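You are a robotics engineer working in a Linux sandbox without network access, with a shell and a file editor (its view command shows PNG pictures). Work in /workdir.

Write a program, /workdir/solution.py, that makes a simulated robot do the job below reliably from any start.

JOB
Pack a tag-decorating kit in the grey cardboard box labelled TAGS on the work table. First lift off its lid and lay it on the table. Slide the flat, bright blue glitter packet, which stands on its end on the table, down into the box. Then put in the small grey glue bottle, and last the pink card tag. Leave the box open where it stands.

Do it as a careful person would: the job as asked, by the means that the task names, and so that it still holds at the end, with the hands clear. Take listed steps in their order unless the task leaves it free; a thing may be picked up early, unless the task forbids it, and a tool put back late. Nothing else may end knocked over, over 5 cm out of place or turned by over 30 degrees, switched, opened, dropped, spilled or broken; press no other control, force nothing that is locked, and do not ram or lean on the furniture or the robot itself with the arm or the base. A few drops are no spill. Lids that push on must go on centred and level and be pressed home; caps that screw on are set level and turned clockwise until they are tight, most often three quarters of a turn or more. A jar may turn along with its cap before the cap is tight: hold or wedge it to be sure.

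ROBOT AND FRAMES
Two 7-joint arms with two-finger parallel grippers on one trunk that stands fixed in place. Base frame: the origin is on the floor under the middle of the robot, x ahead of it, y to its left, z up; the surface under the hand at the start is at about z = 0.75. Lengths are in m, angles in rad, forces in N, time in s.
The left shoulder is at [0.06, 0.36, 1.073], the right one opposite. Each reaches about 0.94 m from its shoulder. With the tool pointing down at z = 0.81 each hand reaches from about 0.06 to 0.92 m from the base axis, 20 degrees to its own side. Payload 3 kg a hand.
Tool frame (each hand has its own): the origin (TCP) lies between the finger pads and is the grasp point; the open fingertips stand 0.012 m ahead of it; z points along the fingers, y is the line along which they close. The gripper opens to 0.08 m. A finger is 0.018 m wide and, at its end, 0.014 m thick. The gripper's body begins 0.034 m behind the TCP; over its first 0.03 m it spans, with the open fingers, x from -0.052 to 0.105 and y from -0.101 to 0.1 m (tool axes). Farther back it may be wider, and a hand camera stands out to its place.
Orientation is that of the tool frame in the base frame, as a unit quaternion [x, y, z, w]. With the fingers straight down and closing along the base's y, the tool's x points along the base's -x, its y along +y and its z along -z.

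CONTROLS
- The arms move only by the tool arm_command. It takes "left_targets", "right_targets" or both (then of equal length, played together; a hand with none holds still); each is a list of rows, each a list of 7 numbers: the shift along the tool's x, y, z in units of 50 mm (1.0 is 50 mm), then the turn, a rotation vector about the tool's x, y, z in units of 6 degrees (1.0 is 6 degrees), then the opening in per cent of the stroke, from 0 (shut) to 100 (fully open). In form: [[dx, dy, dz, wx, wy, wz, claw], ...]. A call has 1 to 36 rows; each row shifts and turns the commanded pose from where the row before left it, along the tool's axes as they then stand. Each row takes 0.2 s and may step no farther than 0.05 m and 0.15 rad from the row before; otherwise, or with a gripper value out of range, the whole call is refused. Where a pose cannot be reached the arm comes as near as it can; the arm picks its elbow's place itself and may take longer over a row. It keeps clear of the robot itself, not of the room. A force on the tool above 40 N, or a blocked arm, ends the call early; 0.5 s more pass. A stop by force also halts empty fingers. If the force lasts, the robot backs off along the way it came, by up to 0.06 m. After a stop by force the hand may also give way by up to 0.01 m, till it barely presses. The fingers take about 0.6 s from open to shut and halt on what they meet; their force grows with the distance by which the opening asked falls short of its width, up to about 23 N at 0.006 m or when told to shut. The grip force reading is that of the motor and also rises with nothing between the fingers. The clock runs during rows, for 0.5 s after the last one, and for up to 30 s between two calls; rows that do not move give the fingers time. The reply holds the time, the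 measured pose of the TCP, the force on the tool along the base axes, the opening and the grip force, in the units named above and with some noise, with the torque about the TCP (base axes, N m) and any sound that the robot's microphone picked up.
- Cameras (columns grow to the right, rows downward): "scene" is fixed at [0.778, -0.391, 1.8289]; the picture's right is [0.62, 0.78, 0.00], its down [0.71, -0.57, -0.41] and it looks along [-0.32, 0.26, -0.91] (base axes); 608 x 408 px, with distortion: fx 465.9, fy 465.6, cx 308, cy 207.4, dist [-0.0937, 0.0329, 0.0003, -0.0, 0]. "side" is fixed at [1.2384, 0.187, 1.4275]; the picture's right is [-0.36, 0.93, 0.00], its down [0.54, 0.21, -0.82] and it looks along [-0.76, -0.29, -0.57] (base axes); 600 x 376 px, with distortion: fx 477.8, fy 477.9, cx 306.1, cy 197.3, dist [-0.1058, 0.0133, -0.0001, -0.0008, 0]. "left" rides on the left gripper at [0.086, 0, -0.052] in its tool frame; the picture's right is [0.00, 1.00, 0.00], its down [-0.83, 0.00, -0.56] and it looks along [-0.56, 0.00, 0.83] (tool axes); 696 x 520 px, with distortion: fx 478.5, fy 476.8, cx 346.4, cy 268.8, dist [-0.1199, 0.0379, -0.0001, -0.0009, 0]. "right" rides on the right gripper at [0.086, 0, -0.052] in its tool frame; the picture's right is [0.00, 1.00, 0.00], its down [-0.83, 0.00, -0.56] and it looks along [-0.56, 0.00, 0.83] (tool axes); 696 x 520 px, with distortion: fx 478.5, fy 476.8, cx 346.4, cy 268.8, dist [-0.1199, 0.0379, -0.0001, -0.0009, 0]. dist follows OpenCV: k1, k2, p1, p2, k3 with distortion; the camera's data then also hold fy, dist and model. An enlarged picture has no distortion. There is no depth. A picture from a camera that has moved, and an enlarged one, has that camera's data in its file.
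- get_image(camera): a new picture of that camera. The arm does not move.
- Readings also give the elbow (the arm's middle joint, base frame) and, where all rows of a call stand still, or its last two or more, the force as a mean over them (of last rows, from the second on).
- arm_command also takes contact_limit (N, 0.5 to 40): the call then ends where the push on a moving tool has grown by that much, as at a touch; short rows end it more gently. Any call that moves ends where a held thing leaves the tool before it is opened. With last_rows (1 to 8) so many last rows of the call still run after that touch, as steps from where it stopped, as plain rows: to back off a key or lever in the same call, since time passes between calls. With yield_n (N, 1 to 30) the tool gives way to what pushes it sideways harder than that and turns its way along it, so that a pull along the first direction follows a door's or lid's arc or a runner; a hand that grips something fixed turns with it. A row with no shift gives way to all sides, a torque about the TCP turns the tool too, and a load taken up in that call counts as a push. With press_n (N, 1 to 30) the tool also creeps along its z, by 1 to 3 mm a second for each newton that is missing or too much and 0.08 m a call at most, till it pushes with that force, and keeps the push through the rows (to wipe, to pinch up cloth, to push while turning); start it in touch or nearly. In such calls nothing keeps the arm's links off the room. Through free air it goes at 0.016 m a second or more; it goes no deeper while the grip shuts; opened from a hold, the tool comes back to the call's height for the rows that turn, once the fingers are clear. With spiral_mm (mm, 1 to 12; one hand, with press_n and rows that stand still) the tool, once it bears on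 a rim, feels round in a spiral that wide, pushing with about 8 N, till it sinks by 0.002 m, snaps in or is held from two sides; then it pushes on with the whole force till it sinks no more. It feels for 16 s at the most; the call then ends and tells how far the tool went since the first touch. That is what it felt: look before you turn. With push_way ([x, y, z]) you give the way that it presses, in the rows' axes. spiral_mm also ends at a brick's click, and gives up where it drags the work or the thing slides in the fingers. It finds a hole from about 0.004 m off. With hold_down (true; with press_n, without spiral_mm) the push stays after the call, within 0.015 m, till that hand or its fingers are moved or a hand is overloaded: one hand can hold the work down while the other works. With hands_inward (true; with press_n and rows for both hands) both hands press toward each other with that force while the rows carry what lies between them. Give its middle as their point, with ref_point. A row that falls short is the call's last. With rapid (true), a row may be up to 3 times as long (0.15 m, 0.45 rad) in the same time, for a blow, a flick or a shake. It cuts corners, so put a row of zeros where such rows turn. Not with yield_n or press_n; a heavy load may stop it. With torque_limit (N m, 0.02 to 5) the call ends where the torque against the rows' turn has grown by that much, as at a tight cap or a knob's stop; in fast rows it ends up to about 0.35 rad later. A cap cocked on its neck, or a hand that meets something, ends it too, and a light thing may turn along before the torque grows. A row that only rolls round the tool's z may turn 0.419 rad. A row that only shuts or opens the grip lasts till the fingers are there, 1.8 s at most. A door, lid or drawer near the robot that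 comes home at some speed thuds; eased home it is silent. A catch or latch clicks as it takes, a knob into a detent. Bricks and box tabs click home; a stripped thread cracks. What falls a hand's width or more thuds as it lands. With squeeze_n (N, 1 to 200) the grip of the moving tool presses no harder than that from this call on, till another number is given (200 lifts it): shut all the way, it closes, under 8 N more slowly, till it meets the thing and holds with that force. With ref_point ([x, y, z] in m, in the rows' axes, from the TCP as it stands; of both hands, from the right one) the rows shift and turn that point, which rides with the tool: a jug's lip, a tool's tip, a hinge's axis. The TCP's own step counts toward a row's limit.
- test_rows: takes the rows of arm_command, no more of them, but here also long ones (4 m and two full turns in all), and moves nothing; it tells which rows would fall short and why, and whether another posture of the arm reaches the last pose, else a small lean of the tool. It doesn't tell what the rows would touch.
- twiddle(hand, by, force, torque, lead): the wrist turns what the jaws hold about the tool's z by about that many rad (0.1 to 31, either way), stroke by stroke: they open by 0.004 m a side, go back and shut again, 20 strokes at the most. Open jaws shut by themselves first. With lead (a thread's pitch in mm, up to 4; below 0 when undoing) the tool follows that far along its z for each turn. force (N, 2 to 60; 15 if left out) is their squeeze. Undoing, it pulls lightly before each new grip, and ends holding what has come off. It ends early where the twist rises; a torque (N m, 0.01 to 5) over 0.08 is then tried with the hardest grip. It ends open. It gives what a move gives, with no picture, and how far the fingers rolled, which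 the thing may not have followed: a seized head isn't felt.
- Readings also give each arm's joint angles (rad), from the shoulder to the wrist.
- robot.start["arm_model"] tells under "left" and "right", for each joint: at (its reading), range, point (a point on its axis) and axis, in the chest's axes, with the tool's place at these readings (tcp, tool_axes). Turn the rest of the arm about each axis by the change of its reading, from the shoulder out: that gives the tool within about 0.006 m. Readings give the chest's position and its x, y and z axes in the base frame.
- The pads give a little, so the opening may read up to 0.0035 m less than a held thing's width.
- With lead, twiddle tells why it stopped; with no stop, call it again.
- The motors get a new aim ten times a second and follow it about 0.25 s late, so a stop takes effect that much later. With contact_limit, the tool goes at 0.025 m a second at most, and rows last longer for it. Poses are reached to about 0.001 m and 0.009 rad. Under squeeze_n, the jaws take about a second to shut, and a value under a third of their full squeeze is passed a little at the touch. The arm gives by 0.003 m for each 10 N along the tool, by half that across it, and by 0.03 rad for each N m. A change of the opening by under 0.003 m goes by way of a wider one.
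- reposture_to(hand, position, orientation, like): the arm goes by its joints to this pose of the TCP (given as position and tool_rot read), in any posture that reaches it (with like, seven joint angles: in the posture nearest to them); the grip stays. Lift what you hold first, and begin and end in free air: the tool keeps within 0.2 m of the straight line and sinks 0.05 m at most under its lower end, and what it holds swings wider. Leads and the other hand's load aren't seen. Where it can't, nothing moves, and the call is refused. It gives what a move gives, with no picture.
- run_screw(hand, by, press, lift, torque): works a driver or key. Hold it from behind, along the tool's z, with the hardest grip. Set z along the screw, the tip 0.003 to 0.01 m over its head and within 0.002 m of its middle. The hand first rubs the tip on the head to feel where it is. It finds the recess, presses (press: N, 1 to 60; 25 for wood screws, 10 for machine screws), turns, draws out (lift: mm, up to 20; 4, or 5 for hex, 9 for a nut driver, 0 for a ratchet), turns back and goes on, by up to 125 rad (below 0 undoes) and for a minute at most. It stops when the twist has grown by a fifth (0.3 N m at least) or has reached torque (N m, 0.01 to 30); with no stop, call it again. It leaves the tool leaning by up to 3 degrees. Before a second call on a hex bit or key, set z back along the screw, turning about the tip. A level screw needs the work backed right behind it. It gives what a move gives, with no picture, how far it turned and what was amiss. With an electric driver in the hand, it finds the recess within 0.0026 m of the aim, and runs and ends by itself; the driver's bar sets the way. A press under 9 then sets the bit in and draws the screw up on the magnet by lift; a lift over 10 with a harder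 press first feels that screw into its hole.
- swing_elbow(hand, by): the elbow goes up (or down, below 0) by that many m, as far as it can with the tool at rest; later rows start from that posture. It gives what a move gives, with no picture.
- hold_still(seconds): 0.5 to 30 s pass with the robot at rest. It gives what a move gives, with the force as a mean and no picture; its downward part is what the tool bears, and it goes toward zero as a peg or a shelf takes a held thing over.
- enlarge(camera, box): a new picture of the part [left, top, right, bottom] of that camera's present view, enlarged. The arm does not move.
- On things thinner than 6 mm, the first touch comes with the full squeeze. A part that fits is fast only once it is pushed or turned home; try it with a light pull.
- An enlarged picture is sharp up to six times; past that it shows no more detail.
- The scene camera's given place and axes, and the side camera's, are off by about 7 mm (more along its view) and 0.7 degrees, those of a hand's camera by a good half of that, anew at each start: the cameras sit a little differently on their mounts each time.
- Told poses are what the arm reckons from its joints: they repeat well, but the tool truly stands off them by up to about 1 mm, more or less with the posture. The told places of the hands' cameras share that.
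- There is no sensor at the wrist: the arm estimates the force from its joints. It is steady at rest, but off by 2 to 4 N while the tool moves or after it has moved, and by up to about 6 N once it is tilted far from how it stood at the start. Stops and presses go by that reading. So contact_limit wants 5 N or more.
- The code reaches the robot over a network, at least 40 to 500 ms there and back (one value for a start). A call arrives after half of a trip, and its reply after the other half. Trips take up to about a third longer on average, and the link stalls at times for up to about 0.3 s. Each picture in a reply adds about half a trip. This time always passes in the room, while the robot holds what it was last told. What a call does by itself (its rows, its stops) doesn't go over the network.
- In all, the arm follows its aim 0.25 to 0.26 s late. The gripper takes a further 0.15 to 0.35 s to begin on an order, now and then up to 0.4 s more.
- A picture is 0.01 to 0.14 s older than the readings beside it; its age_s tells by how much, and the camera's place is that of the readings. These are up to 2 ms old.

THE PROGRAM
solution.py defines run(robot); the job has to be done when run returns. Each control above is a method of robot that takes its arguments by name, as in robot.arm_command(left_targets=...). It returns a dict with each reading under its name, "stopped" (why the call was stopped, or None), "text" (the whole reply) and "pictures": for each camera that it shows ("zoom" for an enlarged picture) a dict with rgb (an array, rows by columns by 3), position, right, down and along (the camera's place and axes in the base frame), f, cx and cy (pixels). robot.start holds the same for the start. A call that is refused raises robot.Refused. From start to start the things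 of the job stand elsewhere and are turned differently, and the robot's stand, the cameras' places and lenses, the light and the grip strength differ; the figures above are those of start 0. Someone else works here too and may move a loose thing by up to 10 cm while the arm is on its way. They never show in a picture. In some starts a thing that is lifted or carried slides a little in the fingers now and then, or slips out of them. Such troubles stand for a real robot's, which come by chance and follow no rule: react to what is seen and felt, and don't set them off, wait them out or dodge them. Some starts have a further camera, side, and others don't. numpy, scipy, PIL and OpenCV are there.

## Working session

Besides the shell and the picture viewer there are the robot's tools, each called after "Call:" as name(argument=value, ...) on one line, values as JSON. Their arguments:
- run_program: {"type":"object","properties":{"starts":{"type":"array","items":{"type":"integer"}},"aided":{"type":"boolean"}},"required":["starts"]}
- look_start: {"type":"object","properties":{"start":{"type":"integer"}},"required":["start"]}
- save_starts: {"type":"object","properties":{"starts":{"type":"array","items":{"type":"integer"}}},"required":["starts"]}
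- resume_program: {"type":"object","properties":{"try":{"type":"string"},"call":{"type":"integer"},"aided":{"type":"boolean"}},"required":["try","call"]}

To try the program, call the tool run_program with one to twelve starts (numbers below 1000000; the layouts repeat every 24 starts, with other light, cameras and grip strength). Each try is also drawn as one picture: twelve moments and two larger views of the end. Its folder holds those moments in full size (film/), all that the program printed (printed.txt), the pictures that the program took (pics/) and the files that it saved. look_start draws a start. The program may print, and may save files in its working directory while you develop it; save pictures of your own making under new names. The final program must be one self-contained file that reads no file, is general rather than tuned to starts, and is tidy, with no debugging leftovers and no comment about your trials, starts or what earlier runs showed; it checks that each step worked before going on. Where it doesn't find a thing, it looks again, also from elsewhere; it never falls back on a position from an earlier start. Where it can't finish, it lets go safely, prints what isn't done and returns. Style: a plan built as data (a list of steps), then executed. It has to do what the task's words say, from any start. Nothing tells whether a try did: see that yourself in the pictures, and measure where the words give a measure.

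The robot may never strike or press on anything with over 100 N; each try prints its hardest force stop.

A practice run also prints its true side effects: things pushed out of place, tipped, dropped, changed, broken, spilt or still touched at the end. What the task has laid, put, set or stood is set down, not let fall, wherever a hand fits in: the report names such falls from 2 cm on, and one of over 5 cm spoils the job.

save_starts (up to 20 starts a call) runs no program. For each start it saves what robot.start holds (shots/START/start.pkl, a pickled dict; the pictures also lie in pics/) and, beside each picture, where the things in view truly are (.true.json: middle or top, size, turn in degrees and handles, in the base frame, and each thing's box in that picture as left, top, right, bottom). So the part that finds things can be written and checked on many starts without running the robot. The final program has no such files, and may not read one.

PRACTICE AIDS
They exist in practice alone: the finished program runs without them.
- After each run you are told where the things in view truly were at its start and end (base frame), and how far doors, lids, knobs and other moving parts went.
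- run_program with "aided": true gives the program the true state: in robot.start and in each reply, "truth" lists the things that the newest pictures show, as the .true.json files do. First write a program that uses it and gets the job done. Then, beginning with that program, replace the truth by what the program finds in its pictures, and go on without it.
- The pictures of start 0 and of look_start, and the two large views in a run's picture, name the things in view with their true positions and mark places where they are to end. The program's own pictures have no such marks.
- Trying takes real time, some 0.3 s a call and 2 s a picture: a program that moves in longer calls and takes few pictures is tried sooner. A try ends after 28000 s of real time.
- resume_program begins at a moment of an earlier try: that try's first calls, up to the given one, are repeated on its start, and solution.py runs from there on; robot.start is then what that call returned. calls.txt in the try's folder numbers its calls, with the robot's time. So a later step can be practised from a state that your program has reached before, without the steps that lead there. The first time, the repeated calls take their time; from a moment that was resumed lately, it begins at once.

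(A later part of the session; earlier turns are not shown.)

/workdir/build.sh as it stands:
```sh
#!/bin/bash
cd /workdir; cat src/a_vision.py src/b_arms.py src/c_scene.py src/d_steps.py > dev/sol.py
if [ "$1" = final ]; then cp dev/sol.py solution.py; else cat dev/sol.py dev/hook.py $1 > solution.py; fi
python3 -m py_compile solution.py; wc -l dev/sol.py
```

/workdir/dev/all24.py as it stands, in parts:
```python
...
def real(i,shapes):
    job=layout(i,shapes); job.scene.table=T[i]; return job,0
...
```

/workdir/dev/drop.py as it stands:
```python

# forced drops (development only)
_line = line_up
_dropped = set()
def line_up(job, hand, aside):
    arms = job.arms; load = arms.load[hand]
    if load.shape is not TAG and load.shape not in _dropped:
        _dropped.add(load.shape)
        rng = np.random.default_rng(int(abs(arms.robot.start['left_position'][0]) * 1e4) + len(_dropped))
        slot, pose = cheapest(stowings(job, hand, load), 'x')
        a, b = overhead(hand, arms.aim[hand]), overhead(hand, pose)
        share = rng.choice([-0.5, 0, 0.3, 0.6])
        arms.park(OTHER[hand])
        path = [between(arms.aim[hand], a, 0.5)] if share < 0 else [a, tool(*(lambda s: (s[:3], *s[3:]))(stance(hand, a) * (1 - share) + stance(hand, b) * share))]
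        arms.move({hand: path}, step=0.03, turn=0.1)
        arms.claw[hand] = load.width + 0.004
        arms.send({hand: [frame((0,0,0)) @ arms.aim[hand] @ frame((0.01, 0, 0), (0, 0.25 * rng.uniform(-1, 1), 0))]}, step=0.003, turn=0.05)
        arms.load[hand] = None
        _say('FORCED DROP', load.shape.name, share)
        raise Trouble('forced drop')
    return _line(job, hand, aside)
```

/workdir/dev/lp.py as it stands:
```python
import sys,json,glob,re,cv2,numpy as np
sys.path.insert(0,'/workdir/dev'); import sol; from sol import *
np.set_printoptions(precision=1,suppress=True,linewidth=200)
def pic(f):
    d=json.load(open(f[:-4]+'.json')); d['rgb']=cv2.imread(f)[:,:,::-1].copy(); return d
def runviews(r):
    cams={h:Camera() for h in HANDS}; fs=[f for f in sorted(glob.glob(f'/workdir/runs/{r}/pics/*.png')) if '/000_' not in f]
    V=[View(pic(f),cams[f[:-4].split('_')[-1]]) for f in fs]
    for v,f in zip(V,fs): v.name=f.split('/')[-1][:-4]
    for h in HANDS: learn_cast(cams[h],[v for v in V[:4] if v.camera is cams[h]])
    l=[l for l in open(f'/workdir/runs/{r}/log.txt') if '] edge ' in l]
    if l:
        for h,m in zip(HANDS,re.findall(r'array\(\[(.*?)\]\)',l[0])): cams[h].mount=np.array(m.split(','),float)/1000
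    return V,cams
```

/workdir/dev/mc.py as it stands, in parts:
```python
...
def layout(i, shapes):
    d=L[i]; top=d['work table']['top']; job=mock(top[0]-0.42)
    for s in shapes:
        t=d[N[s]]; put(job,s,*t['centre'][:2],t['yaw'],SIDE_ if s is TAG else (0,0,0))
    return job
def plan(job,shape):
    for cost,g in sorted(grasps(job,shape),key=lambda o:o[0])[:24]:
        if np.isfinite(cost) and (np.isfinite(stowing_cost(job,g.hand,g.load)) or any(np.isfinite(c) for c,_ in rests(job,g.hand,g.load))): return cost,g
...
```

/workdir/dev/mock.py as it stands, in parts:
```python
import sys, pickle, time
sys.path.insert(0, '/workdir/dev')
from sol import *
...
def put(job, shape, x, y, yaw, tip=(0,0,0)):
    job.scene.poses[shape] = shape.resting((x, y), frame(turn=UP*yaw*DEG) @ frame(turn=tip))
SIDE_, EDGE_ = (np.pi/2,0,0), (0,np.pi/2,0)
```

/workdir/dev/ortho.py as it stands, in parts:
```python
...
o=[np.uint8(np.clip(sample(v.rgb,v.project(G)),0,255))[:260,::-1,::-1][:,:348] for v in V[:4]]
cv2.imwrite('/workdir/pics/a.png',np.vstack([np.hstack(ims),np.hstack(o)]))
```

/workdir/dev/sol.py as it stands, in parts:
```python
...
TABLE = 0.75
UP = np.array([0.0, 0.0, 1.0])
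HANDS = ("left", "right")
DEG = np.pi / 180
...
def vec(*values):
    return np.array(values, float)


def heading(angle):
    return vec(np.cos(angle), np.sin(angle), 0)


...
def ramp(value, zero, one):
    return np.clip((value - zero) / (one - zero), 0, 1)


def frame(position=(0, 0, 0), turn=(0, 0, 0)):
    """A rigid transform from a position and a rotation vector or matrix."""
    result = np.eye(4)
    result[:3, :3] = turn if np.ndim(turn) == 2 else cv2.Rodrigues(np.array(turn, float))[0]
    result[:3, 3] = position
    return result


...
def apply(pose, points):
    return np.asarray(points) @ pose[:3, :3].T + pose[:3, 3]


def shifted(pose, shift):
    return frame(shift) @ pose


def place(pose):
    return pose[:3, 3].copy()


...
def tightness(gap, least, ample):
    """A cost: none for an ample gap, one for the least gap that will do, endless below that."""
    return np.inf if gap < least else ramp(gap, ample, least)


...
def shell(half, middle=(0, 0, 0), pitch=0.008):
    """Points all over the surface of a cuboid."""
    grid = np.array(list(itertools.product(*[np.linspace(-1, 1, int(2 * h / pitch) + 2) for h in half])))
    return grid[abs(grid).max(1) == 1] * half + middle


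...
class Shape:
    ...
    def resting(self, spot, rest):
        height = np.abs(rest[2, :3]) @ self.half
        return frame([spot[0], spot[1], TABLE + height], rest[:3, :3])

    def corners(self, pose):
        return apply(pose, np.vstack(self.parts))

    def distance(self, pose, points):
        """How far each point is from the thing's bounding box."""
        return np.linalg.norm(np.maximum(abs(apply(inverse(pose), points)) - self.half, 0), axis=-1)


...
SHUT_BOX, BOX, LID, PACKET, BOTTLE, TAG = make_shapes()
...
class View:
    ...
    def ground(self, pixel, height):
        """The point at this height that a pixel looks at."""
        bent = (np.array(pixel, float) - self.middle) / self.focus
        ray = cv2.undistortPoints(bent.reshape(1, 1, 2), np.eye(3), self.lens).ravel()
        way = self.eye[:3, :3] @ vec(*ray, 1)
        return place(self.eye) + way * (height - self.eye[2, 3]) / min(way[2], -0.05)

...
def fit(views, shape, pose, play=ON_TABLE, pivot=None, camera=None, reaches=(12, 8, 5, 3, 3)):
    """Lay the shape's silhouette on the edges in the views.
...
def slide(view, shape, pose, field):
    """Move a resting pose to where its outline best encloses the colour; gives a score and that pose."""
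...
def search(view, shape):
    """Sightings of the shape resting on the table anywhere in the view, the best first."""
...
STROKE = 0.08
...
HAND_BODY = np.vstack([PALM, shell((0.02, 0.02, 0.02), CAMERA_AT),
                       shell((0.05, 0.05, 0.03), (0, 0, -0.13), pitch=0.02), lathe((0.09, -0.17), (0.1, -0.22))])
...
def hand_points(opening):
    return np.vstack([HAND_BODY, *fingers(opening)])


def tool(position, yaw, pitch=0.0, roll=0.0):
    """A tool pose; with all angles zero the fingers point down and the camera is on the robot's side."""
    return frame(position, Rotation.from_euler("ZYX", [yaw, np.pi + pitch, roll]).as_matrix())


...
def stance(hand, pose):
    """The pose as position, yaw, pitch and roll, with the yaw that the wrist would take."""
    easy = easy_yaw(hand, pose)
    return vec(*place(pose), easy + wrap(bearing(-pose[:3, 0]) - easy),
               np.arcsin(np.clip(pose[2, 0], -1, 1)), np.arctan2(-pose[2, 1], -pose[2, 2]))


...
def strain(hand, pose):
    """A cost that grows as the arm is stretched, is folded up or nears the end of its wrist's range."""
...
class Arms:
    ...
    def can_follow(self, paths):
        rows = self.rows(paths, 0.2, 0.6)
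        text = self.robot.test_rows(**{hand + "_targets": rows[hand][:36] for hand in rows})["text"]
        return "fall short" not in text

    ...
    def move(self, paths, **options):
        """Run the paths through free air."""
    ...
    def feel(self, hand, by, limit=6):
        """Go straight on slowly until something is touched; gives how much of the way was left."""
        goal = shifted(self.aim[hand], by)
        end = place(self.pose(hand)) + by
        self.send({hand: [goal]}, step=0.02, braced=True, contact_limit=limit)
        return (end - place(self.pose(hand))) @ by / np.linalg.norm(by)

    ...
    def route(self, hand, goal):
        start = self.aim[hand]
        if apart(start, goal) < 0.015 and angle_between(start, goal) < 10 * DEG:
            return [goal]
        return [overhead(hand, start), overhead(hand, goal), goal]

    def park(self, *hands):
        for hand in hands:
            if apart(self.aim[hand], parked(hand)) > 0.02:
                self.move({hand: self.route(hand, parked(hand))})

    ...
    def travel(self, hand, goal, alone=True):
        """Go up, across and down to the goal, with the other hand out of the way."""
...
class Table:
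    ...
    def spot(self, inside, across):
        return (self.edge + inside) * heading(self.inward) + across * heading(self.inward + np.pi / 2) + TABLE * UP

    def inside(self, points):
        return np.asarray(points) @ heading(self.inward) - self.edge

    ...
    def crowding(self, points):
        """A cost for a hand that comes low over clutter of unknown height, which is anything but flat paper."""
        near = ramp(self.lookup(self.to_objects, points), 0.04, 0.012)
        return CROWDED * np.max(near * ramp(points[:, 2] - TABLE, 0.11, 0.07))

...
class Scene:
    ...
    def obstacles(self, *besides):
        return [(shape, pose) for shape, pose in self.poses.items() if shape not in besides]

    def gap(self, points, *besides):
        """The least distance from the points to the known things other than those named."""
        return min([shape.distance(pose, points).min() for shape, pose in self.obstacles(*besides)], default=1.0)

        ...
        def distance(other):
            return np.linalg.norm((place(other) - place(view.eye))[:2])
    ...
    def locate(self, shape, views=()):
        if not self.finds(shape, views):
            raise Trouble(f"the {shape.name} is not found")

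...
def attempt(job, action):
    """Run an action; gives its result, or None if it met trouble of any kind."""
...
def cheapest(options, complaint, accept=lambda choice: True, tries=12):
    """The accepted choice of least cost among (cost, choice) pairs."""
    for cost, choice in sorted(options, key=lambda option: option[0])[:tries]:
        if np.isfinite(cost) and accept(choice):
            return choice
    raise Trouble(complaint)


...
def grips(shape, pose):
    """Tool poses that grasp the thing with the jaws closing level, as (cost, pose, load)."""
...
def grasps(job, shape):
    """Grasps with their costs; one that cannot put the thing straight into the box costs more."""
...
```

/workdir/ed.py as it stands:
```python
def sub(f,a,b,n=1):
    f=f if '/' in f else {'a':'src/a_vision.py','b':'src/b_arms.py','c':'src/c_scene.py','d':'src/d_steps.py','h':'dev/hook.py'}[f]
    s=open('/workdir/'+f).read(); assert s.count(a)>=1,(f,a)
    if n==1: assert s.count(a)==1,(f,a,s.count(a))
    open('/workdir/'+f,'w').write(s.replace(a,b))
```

Call:
resume_program(try="025_start124", call=332, aided=true)

```text
start 124: the program ran to its end; ended at 673 s after 2 calls; force stops 0; side effects: tag pink is still touched; picture: runs/026_start124/film.png
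truly, at the start (base frame, m): grey tag box lid middle [0.57, -0.245, 0.882], turned -133.0 degrees; work table top [0.83, -0.05, 0.75], turned -90.0 degrees; blue glitter pack middle [0.45, -0.265, 0.806], turned 91.0 degrees; small glue bottle middle [0.516, -0.055, 0.792], turned -157.0 degrees; pink card tag middle [0.625, 0.166, 0.75], turned -27.0 degrees; grey tag box middle [0.57, -0.245, 0.82], turned -133.0 degrees; wooden paste brush middle [0.75, 0.16, 0.758], turned -88.0 degrees
truly, at the end (base frame, m): grey tag box lid middle [0.528, 0.319, 0.761], turned 179.0 degrees; work table top [0.83, -0.05, 0.75], turned -90.0 degrees; blue glitter pack middle [0.554, -0.26, 0.81], turned 138.0 degrees; grey box top [0.57, -0.244, 0.754], turned -133.0 degrees; small glue bottle middle [0.577, -0.205, 0.796], turned 62.0 degrees; pink card tag middle [0.512, 0.038, 0.75], turned -94.0 degrees; wooden paste brush middle [0.75, 0.16, 0.758], turned -88.0 degrees; red flat brush middle [0.764, -0.06, 0.758], turned -86.0 degrees; grey tag box middle [0.57, -0.244, 0.82], turned -133.0 degrees; grey cover board middle [0.845, 0.1, 0.754], turned -87.0 degrees; cream cover board middle [0.852, -0.063, 0.754], turned -87.0 degrees; paste dish middle [0.83, 0.24, 0.762], turned -90.0 degrees; blue glued book block middle [0.553, 0.61, 0.786], turned 3.0 degrees; bone folder middle [0.76, 0.351, 0.756], turned -82.0 degrees; rust glued book block middle [0.55, 0.61, 0.762], turned 0.0 degrees; green paint dish middle [0.85, -0.2, 0.762], turned -90.0 degrees
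truly, parts that move: punch lever turns from 0 (shut) to 13 (open) degrees: -0 at the start, -0 to -0 on the way, -0 at the end; wide green page turns from 156 (shut) to 15 (open) degrees: 15 at the start, 15 to 15 on the way, 15 at the end; punch pin slides from 0 (shut) to 9 (open) mm: 0 at the start, 0 to 0 on the way, 0 at the end
0 [0.5027, 0.0371, 0.7627] [1.7, -4.0, 12.1] [0.309, 0.714, 0.401, 1.988, -0.524, 0.539, -0.473] [0.3021, -0.249, 1.2621] None
30 [0.5002, 0.0408, 0.7626] [0.2, -3.1, 9.8] [0.312, 0.719, 0.407, 1.983, -0.529, 0.545, -0.489] [0.3018, -0.247, 1.2611] None
[0.22, 0.658, 0.291, 2.053, -0.396, 0.482, -0.195]
```

```bash
cd /workdir && python3 - <<'E'
from ed import sub
sub('a','''    def resting(self, spot, rest):
        height = np.abs(rest[2, :3]) @ self.half
        return frame([spot[0], spot[1], TABLE + height], rest[:3, :3])
''','''    def resting(self, spot, rest, level=TABLE):
        height = np.abs(rest[2, :3]) @ self.half
        return frame([spot[0], spot[1], level + height], rest[:3, :3])
''')
sub('a','''def search(view, shape):
    """Sightings of the shape resting on the table anywhere in the view, the best first."""''','''def search(view, shape, level):
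    """Sightings of the shape resting at this level anywhere in the view."""''')
sub('a','''        spot = view.ground(pixel, TABLE + shape.half[2])''','''        spot = view.ground(pixel, level + shape.half[2])''')
sub('a','''                pose = shape.resting(spot, rest)
''','''                pose = shape.resting(spot, rest, level)
''')
sub('a','''    sightings = [fit([view], shape, slide(view, shape, pose, field)[1]) for score, pose in guesses if score > 0.25]
    return sorted(sightings, key=lambda sighting: -sighting.merit)
''','''    return [fit([view], shape, slide(view, shape, pose, field)[1]) for score, pose in guesses if score > 0.25]
''')
sub('c','''    def follow(self, views, shape, guess=None):''','''    def sightings(self, view, shape):
        """Where a view shows the thing, the best first. What has slipped from a hand may lie on the lid."""
        def over_lid(sighting):
            return LID.distance(self.poses[LID], vec(*place(sighting.pose)[:2], TABLE)) < 0.008
        found = search(view, shape, TABLE)
        if LID in self.poses and shape in (PACKET, BOTTLE):
            raised = search(view, shape, TABLE + 2 * LID.half[2])
            found = [*itertools.filterfalse(over_lid, found), *filter(over_lid, raised)]
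        return sorted(found, key=lambda sighting: -sighting.merit)

    def follow(self, views, shape, guess=None):''')
sub('c','''            found = [fit(views, shape, sighting.pose) for view in views for sighting in search(view, shape)[:3]]''','''            found = [fit(views, shape, s.pose) for view in views for s in self.sightings(view, shape)[:3]]''')
sub('c','''        sightings = sorted((s for view in views for s in search(view, shape) if s.match > 0.5 and s.seen > 0.3),
                           key=lambda s: -s.merit - 0.1 * abs(s.pose[2, 2]))
        poses = []
        for sighting in sightings:''','''        found = [s for view in views for s in self.sightings(view, shape) if s.match > 0.5 and s.seen > 0.3]
        poses = []
        for sighting in sorted(found, key=lambda s: -s.merit - 0.1 * abs(s.pose[2, 2])):''')
sub('d','''    pose = scene.poses[shape]
    for cost, grip, load in grips(shape, pose):''','''    pose = scene.poses[shape]
    level = shape.corners(pose)[:, 2].min()
    underfoot = (TAG, LID) if level > TABLE + LID.half[2] else (TAG,)
    for cost, grip, load in grips(shape, pose):''')
sub('d','''                room = tightness(scene.gap(points, shape, TAG), 0.003, 0.015) + 0.3 * scene.table.crowding(points)
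                yield effort + penalty + room + tightness(points[:, 2].min() - TABLE, 0.0005, 0.003), grasp
''','''                room = (tightness(scene.gap(points, shape, *underfoot), 0.003, 0.015)
                        + tightness(points[:, 2].min() - level, 0.0005, 0.003) + 0.3 * scene.table.crowding(points))
                yield effort + penalty + room, grasp


def shoves(job, shape):
    """Pushes with shut fingers that bring the thing into the open, as (cost, (hand, first pose, shift))."""
    scene, table = job.scene, job.scene.table
    pose, points = scene.poses[shape], hand_points(0.0)
    body = apply(pose, shell(shape.half))
    for way, length in itertools.product(np.arange(0, 360, 15) * DEG, (0.06, 0.1, 0.14)):
        shift = length * heading(way)
        track = np.vstack([body + share * shift for share in np.linspace(0.1, 1, 6)])
        cost = (tightness(table.inside(body + shift).min(), 0.03, 0.1) + 4 * length
                + 6 * ramp(scene.gap(body + shift, shape, TAG, LID), 0.12, 0) + table.crowding(body + shift))
        if scene.gap(track, shape, TAG) < min(scene.gap(body, shape, TAG) - 0.002, 0.005) or not np.isfinite(cost):
            continue
        behind = ((place(pose) - body) @ heading(way)).max() + 0.02
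        for quarter, pitch in itertools.product(range(4), (0, -35 * DEG, 35 * DEG)):
            start = tool(place(pose) - behind * heading(way), way + quarter * np.pi / 2, pitch)
            start = shifted(start, UP * (body[:, 2].min() + 0.006 - apply(start, points)[:, 2].min()))
            path = [shifted(start, by) for by in (0.08 * UP, *np.linspace(0 * shift, shift, 5), shift + 0.08 * UP)]
            swept = np.vstack([apply(at, points) for at in path])
            room = (tightness(scene.gap(swept, shape, TAG), 0.004, 0.02) + table.crowding(swept) + abs(pitch)
                    + tightness(shape.distance(pose, apply(start, HAND_BODY)).min(), 0.008, 0.012))
            for hand in HANDS if np.isfinite(room) else ():
                yield cost + room + max(strain(hand, at) for at in path), (hand, start, shift)


def shove(job, shape):
    """Push a fallen thing away from what hems it in."""
    arms, scene = job.arms, job.scene

    def reachable(push):
        hand, start, shift = push
        return arms.can_follow({hand: arms.route(hand, start) + [shifted(start, shift)]})
    arms.park(*HANDS)
    hand, start, shift = cheapest(shoves(job, shape), f"the {shape.name} cannot be pushed free", reachable, tries=30)
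    arms.claw[hand] = 0.0
    arms.travel(hand, start)
    arms.feel(hand, shift, limit=10)
    scene.poses[shape] = shifted(scene.poses[shape], place(arms.pose(hand)) - place(start))
    arms.move({hand: [shifted(arms.aim[hand], 0.08 * UP - 0.05 * shift)]}, step=0.01)
    arms.claw[hand] = STROKE
    scene.locate(shape)
''')
sub('d','''    for _ in range(4):
        grasp = cheapest(grasps(job, shape), f"the {shape.name} cannot be grasped where it is", leads_on, tries=24)
        hand, before''','''    def choose(job):
        return cheapest(grasps(job, shape), f"the {shape.name} cannot be grasped where it is", leads_on, tries=24)

    for _ in range(5):
        grasp = attempt(job, choose)
        if grasp is None:
            shove(job, shape)
            continue
        hand, before''')
sub('h','''for _n in ('set_down', 'stow',''','''for _n in ('shove', 'set_down', 'stow',''')
E
./build.sh; cat dev/mock.py | head -40; cat > /tmp/t.py <<'E'
import sys,time; sys.path.insert(0,'/workdir/dev')
from lp import *
from all24 import *
V,c=runviews('025_start126')
job,_=real(6,(BOX,TAG)); sc=job.scene; sc.poses[LID]=LID.resting((.631,.221),frame(turn=UP*-105*DEG))
for v in [v for v in V if 130<int(v.name[:3])<200]:
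    t=time.process_time(); S=sc.sightings(v,BOTTLE)
    print(v.name,[((place(s.pose)*1000).round(),round(s.match,2)) for s in S[:2]],round(time.process_time()-t,1))
    if S and S[0].match>.7: sc.poses[BOTTLE]=S[0].pose
p=plan(job,BOTTLE); print(p[0],p[1].hand,np.degrees(stance(p[1].hand,p[1].pose)[3:]))
job,_=real(12,(BOX,TAG)); sc=job.scene; sc.poses[LID]=LID.resting((.609,.24),frame())
put(job,BOTTLE,.597,-.08,95,SIDE_)
t=time.process_time()
for c,(h,s,d) in sorted(shoves(job,BOTTLE),key=lambda o:o[0])[:5]: print(round(c,2),h,place(s)*1000,np.degrees(stance(h,s)[3:]),d*1000)
print(time.process_time()-t)
E
python3 /tmp/t.py
```

```text
1758 dev/sol.py
import sys, pickle, time
sys.path.insert(0, '/workdir/dev')
from sol import *
import sol
np.set_printoptions(precision=3, suppress=True, linewidth=200)
class R:
    start = {f'{h}_{k}': v for h in HANDS for k, v in (('position', place(parked(h))), ('tool_rot', [0,1,0,0]), ('opening', .08))}
def mock(edge=0.41):
    job = Job(R()); job.arms.park = lambda *h: None; job.arms.can_follow = lambda p: True
    t = Table.__new__(Table); t.edge, t.inward = edge, 0.0
    G = Table.GRID
    clutter = (G[...,0] > edge + 0.32) | (G[...,1] > 0.49) | (G[...,1] < -0.62)
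    t.to_clutter = t.to_objects = distance_transform_edt(~clutter) * Table.CELL
    job.scene.table = t
    return job
def put(job, shape, x, y, yaw, tip=(0,0,0)):
    job.scene.poses[shape] = shape.resting((x, y), frame(turn=UP*yaw*DEG) @ frame(turn=tip))
SIDE_, EDGE_ = (np.pi/2,0,0), (0,np.pi/2,0)
140_left [(array([612., 198., 786.]), np.float64(0.98)), (array([583., 206., 786.]), np.float64(0.55))] 1.3
141_right [(array([ 740., -554.,  764.]), np.float64(0.54)), (array([ 748., -524.,  764.]), np.float64(0.45))] 1.3
143_left [(array([613., 198., 786.]), np.float64(0.9)), (array([584., 206., 786.]), np.float64(0.56))] 1.6
144_right [(array([613., 200., 786.]), np.float64(0.84)), (array([612., 200., 786.]), np.float64(0.84))] 1.3
148_left [(array([611., 198., 786.]), np.float64(0.91)), (array([582., 206., 786.]), np.float64(0.49))] 0.8
150_left [(array([612., 198., 786.]), np.float64(0.81)), (array([612., 198., 786.]), np.float64(0.81))] 0.8
152_left [(array([612., 198., 786.]), np.float64(0.94)), (array([612., 198., 786.]), np.float64(0.94))] 0.7
155_left [(array([612., 198., 786.]), np.float64(0.84)), (array([612., 198., 786.]), np.float64(0.83))] 0.9
157_left [(array([612., 199., 786.]), np.float64(0.98)), (array([612., 199., 786.]), np.float64(0.54))] 1.1
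158_right [(array([ 740., -555.,  764.]), np.float64(0.55)), (array([ 748., -524.,  764.]), np.float64(0.45))] 1.2
160_left [(array([613., 198., 786.]), np.float64(0.89)), (array([611., 197., 786.]), np.float64(0.57))] 1.3
161_right [(array([612., 200., 786.]), np.float64(0.83)), (array([751.,  53., 764.]), np.float64(0.71))] 1.2
165_left [(array([612., 198., 786.]), np.float64(0.93)), (array([582., 206., 786.]), np.float64(0.51))] 0.6
167_left [(array([611., 198., 786.]), np.float64(0.91)), (array([611., 198., 786.]), np.float64(0.91))] 0.6
169_left [(array([612., 198., 786.]), np.float64(0.83)), (array([612., 198., 786.]), np.float64(0.83))] 0.8
172_left [(array([612., 198., 786.]), np.float64(0.98)), (array([584., 206., 786.]), np.float64(0.56))] 1.2
173_right [(array([ 740., -554.,  764.]), np.float64(0.52)), (array([ 748., -524.,  764.]), np.float64(0.45))] 1.5
175_left [(array([613., 198., 786.]), np.float64(0.87)), (array([611., 197., 786.]), np.float64(0.58))] 1.6
176_right [(array([612., 200., 786.]), np.float64(0.81)), (array([751.,  53., 764.]), np.float64(0.73))] 1.4
179_left [(array([611., 198., 786.]), np.float64(0.9)), (array([582., 206., 786.]), np.float64(0.49))] 0.8
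182_left [(array([612., 198., 786.]), np.float64(0.82)), (array([612., 198., 786.]), np.float64(0.82))] 0.9
184_left [(array([612., 198., 786.]), np.float64(0.69)), (array([612., 198., 786.]), np.float64(0.69))] 0.9
186_left [(array([759., 332., 764.]), np.float64(0.45)), (array([752., 331., 764.]), np.float64(0.43))] 0.9
190_left [(array([612., 199., 786.]), np.float64(1.0)), (array([612., 199., 786.]), np.float64(0.56))] 1.3
191_right [(array([ 740., -555.,  764.]), np.float64(0.55)), (array([ 748., -524.,  764.]), np.float64(0.47))] 1.2
193_left [(array([613., 198., 786.]), np.float64(0.89)), (array([975.,  93., 764.]), np.float64(0.73))] 1.6
194_right [(array([751.,  53., 764.]), np.float64(0.78)), (array([612., 200., 786.]), np.float64(0.85))] 1.4
197_left [(array([612., 198., 786.]), np.float64(0.94)), (array([582., 206., 786.]), np.float64(0.48))] 0.7
7.275221161577379 left [-14.999  35.      0.   ]
1.02 left [ 553.473 -123.527  790.586] [-45. -35.   0.] [70.711 70.711  0.   ]
1.79 right [ 553.473 -123.527  790.586] [-45. -35.   0.] [70.711 70.711  0.   ]
1.87 left [ 607.655 -119.765  790.586] [-75. -35.  -0.] [-25.882  96.593   0.   ]
1.88 left [ 597.    -117.651  790.586] [-90. -35.  -0.] [  0. 100.   0.]
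2.02 left [ 597.    -117.651  790.586] [-90. -35.  -0.] [ 0. 60.  0.]
1.1864923530000056
```

```bash
cd /workdir && python3 - <<'E'
from ed import sub
sub('d','''        for quarter, pitch in itertools.product(range(4), (0, -35 * DEG, 35 * DEG)):
            start = tool(place(pose) - behind * heading(way), way + quarter * np.pi / 2, pitch)
            start = shifted(start, UP * (body[:, 2].min() + 0.006 - apply(start, points)[:, 2].min()))
''','''        tip = vec(*place(pose)[:2], body[:, 2].min() + 0.022) - behind * heading(way)
        for quarter, pitch in itertools.product(range(4), vec(0, -22, 25) * DEG):
            start = tool(tip, way + quarter * np.pi / 2, pitch)
''')
E
./build.sh; cat > dev/mc2.py <<'E'
import sys; sys.path.insert(0,'/workdir/dev')
from mc import *
print([round(apply(tool((0,0,.022),0,p*DEG),hand_points(0.0))[:,2].min(),4) for p in (0,-22,25)])
rng=np.random.default_rng(int(sys.argv[1])); res={}
for k in range(int(sys.argv[2])):
    i=k%24
    for shape,tip,name in ((PACKET,SIDE_,'flat'),(PACKET,EDGE_,'edge'),(BOTTLE,SIDE_,'bottle')):
        job=layout(i,(BOX,PACKET,BOTTLE,TAG) if shape is PACKET else (BOX,BOTTLE,TAG)); sc=job.scene; p0=place(sc.poses[BOX])
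        while True:
            p=p0+rng.uniform(.05,.2)*heading(rng.uniform(0,7)); put(job,shape,p[0],p[1],rng.uniform(0,360),tip)
            g=BOX.distance(sc.poses[BOX],apply(sc.poses[shape],shell(shape.half))).min()
            if sc.gap(apply(sc.poses[shape],shell(shape.half)),shape,TAG)>0.001 and g<.05 and sc.table.inside(p)>.02: break
        r='no'
        for n in range(3):
            if plan(job,shape): r=f'ok{n}'; break
            c,s=min(shoves(job,shape),key=lambda o:o[0],default=(np.inf,0))
            if not np.isfinite(c): break
            sc.poses[shape]=shifted(sc.poses[shape],s[2]*.85)
        res.setdefault(name,[]).append(r)
for n,r in res.items(): print(n,{k:r.count(k) for k in sorted(set(r))})
E
python3 dev/mc2.py 1 48
```

```text
1758 dev/sol.py
[np.float64(0.01), np.float64(0.0069), np.float64(0.0067)]
flat {'no': 4, 'ok0': 44}
edge {'no': 8, 'ok0': 40}
bottle {'no': 8, 'ok0': 33, 'ok1': 6, 'ok2': 1}
```

```bash
cd /workdir && cat > /tmp/t.py <<'E'
import sys; sys.path.insert(0,'/workdir/dev')
from mc import *
rng=np.random.default_rng(1); ims=[]
for k in range(48):
    i=k%24
    for shape,tip,name in ((PACKET,SIDE_,'flat'),(PACKET,EDGE_,'edge'),(BOTTLE,SIDE_,'bottle')):
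        job=layout(i,(BOX,PACKET,BOTTLE,TAG) if shape is PACKET else (BOX,BOTTLE,TAG)); sc=job.scene; p0=place(sc.poses[BOX])
        while True:
            p=p0+rng.uniform(.05,.2)*heading(rng.uniform(0,7)); put(job,shape,p[0],p[1],rng.uniform(0,360),tip)
            g=BOX.distance(sc.poses[BOX],apply(sc.poses[shape],shell(shape.half))).min()
            if sc.gap(apply(sc.poses[shape],shell(shape.half)),shape,TAG)>0.001 and g<.05 and sc.table.inside(p)>.02: break
        if not plan(job,shape) and not np.isfinite(min([c for c,_ in shoves(job,shape)],default=np.inf)):
            im=np.full((200,200,3),255,'u1'); px=lambda P: (((P[:,:2]-p0[:2])*450+100)[:,::-1]).round().astype(np.int32)
            for s,q in sc.obstacles(): cv2.fillPoly(im,[cv2.convexHull(px(s.corners(q)))],(255,100,0) if s is shape else (120,120,120))
            cv2.line(im,*map(tuple,px(np.array([sc.table.spot(0,-1),sc.table.spot(0,1)]))),(0,128,255))
            cv2.putText(im,f'{name} {p[:2].round(2)}',(2,190),0,.45,(0,0,0)); ims.append(cv2.copyMakeBorder(im,1,1,1,1,0))
while len(ims)%7: ims.append(ims[0]*0)
cv2.imwrite('pics/a.png',np.vstack([np.hstack(ims[k:k+7]) for k in range(0,len(ims),7)]))
E
python3 /tmp/t.py
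```

```text
(no output)
```

View /workdir/pics/a.png

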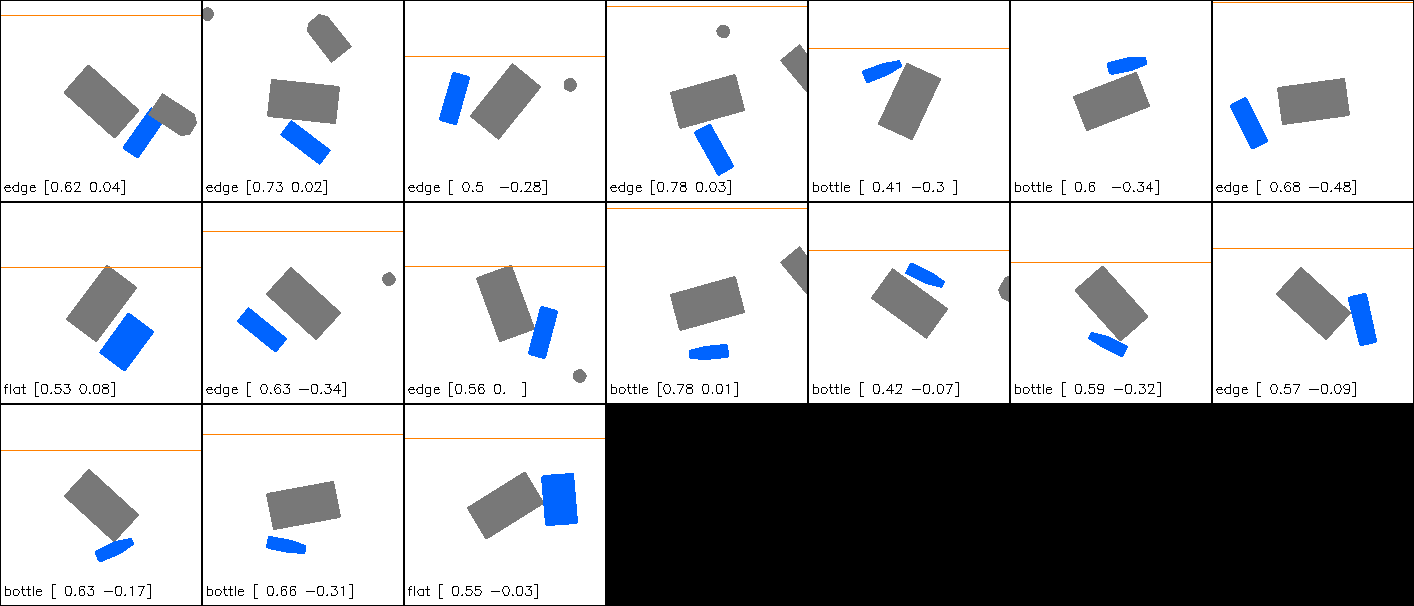

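```bash
cd /workdir && python3 - <<'E'
from ed import sub
sub('d','''        tip = vec(*place(pose)[:2], body[:, 2].min() + 0.022) - behind * heading(way)
''','''        tip = vec(*place(pose)[:2], body[:, 2].max() - 0.006) - behind * heading(way)
''')
E
./build.sh; python3 dev/mc2.py 1 48
```

```text
1758 dev/sol.py
[np.float64(0.01), np.float64(0.0069), np.float64(0.0067)]
flat {'no': 2, 'ok0': 44, 'ok1': 2}
edge {'no': 4, 'ok0': 40, 'ok1': 4}
bottle {'no': 8, 'ok0': 33, 'ok1': 6, 'ok2': 1}
```

```bash
cd /workdir && sed -i 's/share = rng.choice(\[-0.5, 0, 0.3, 0.6\])/share = rng.choice([-0.5, 0, 0.3, 0.6])/' dev/drop.py && ./build.sh dev/drop.py
```

```text
1758 dev/sol.py
```

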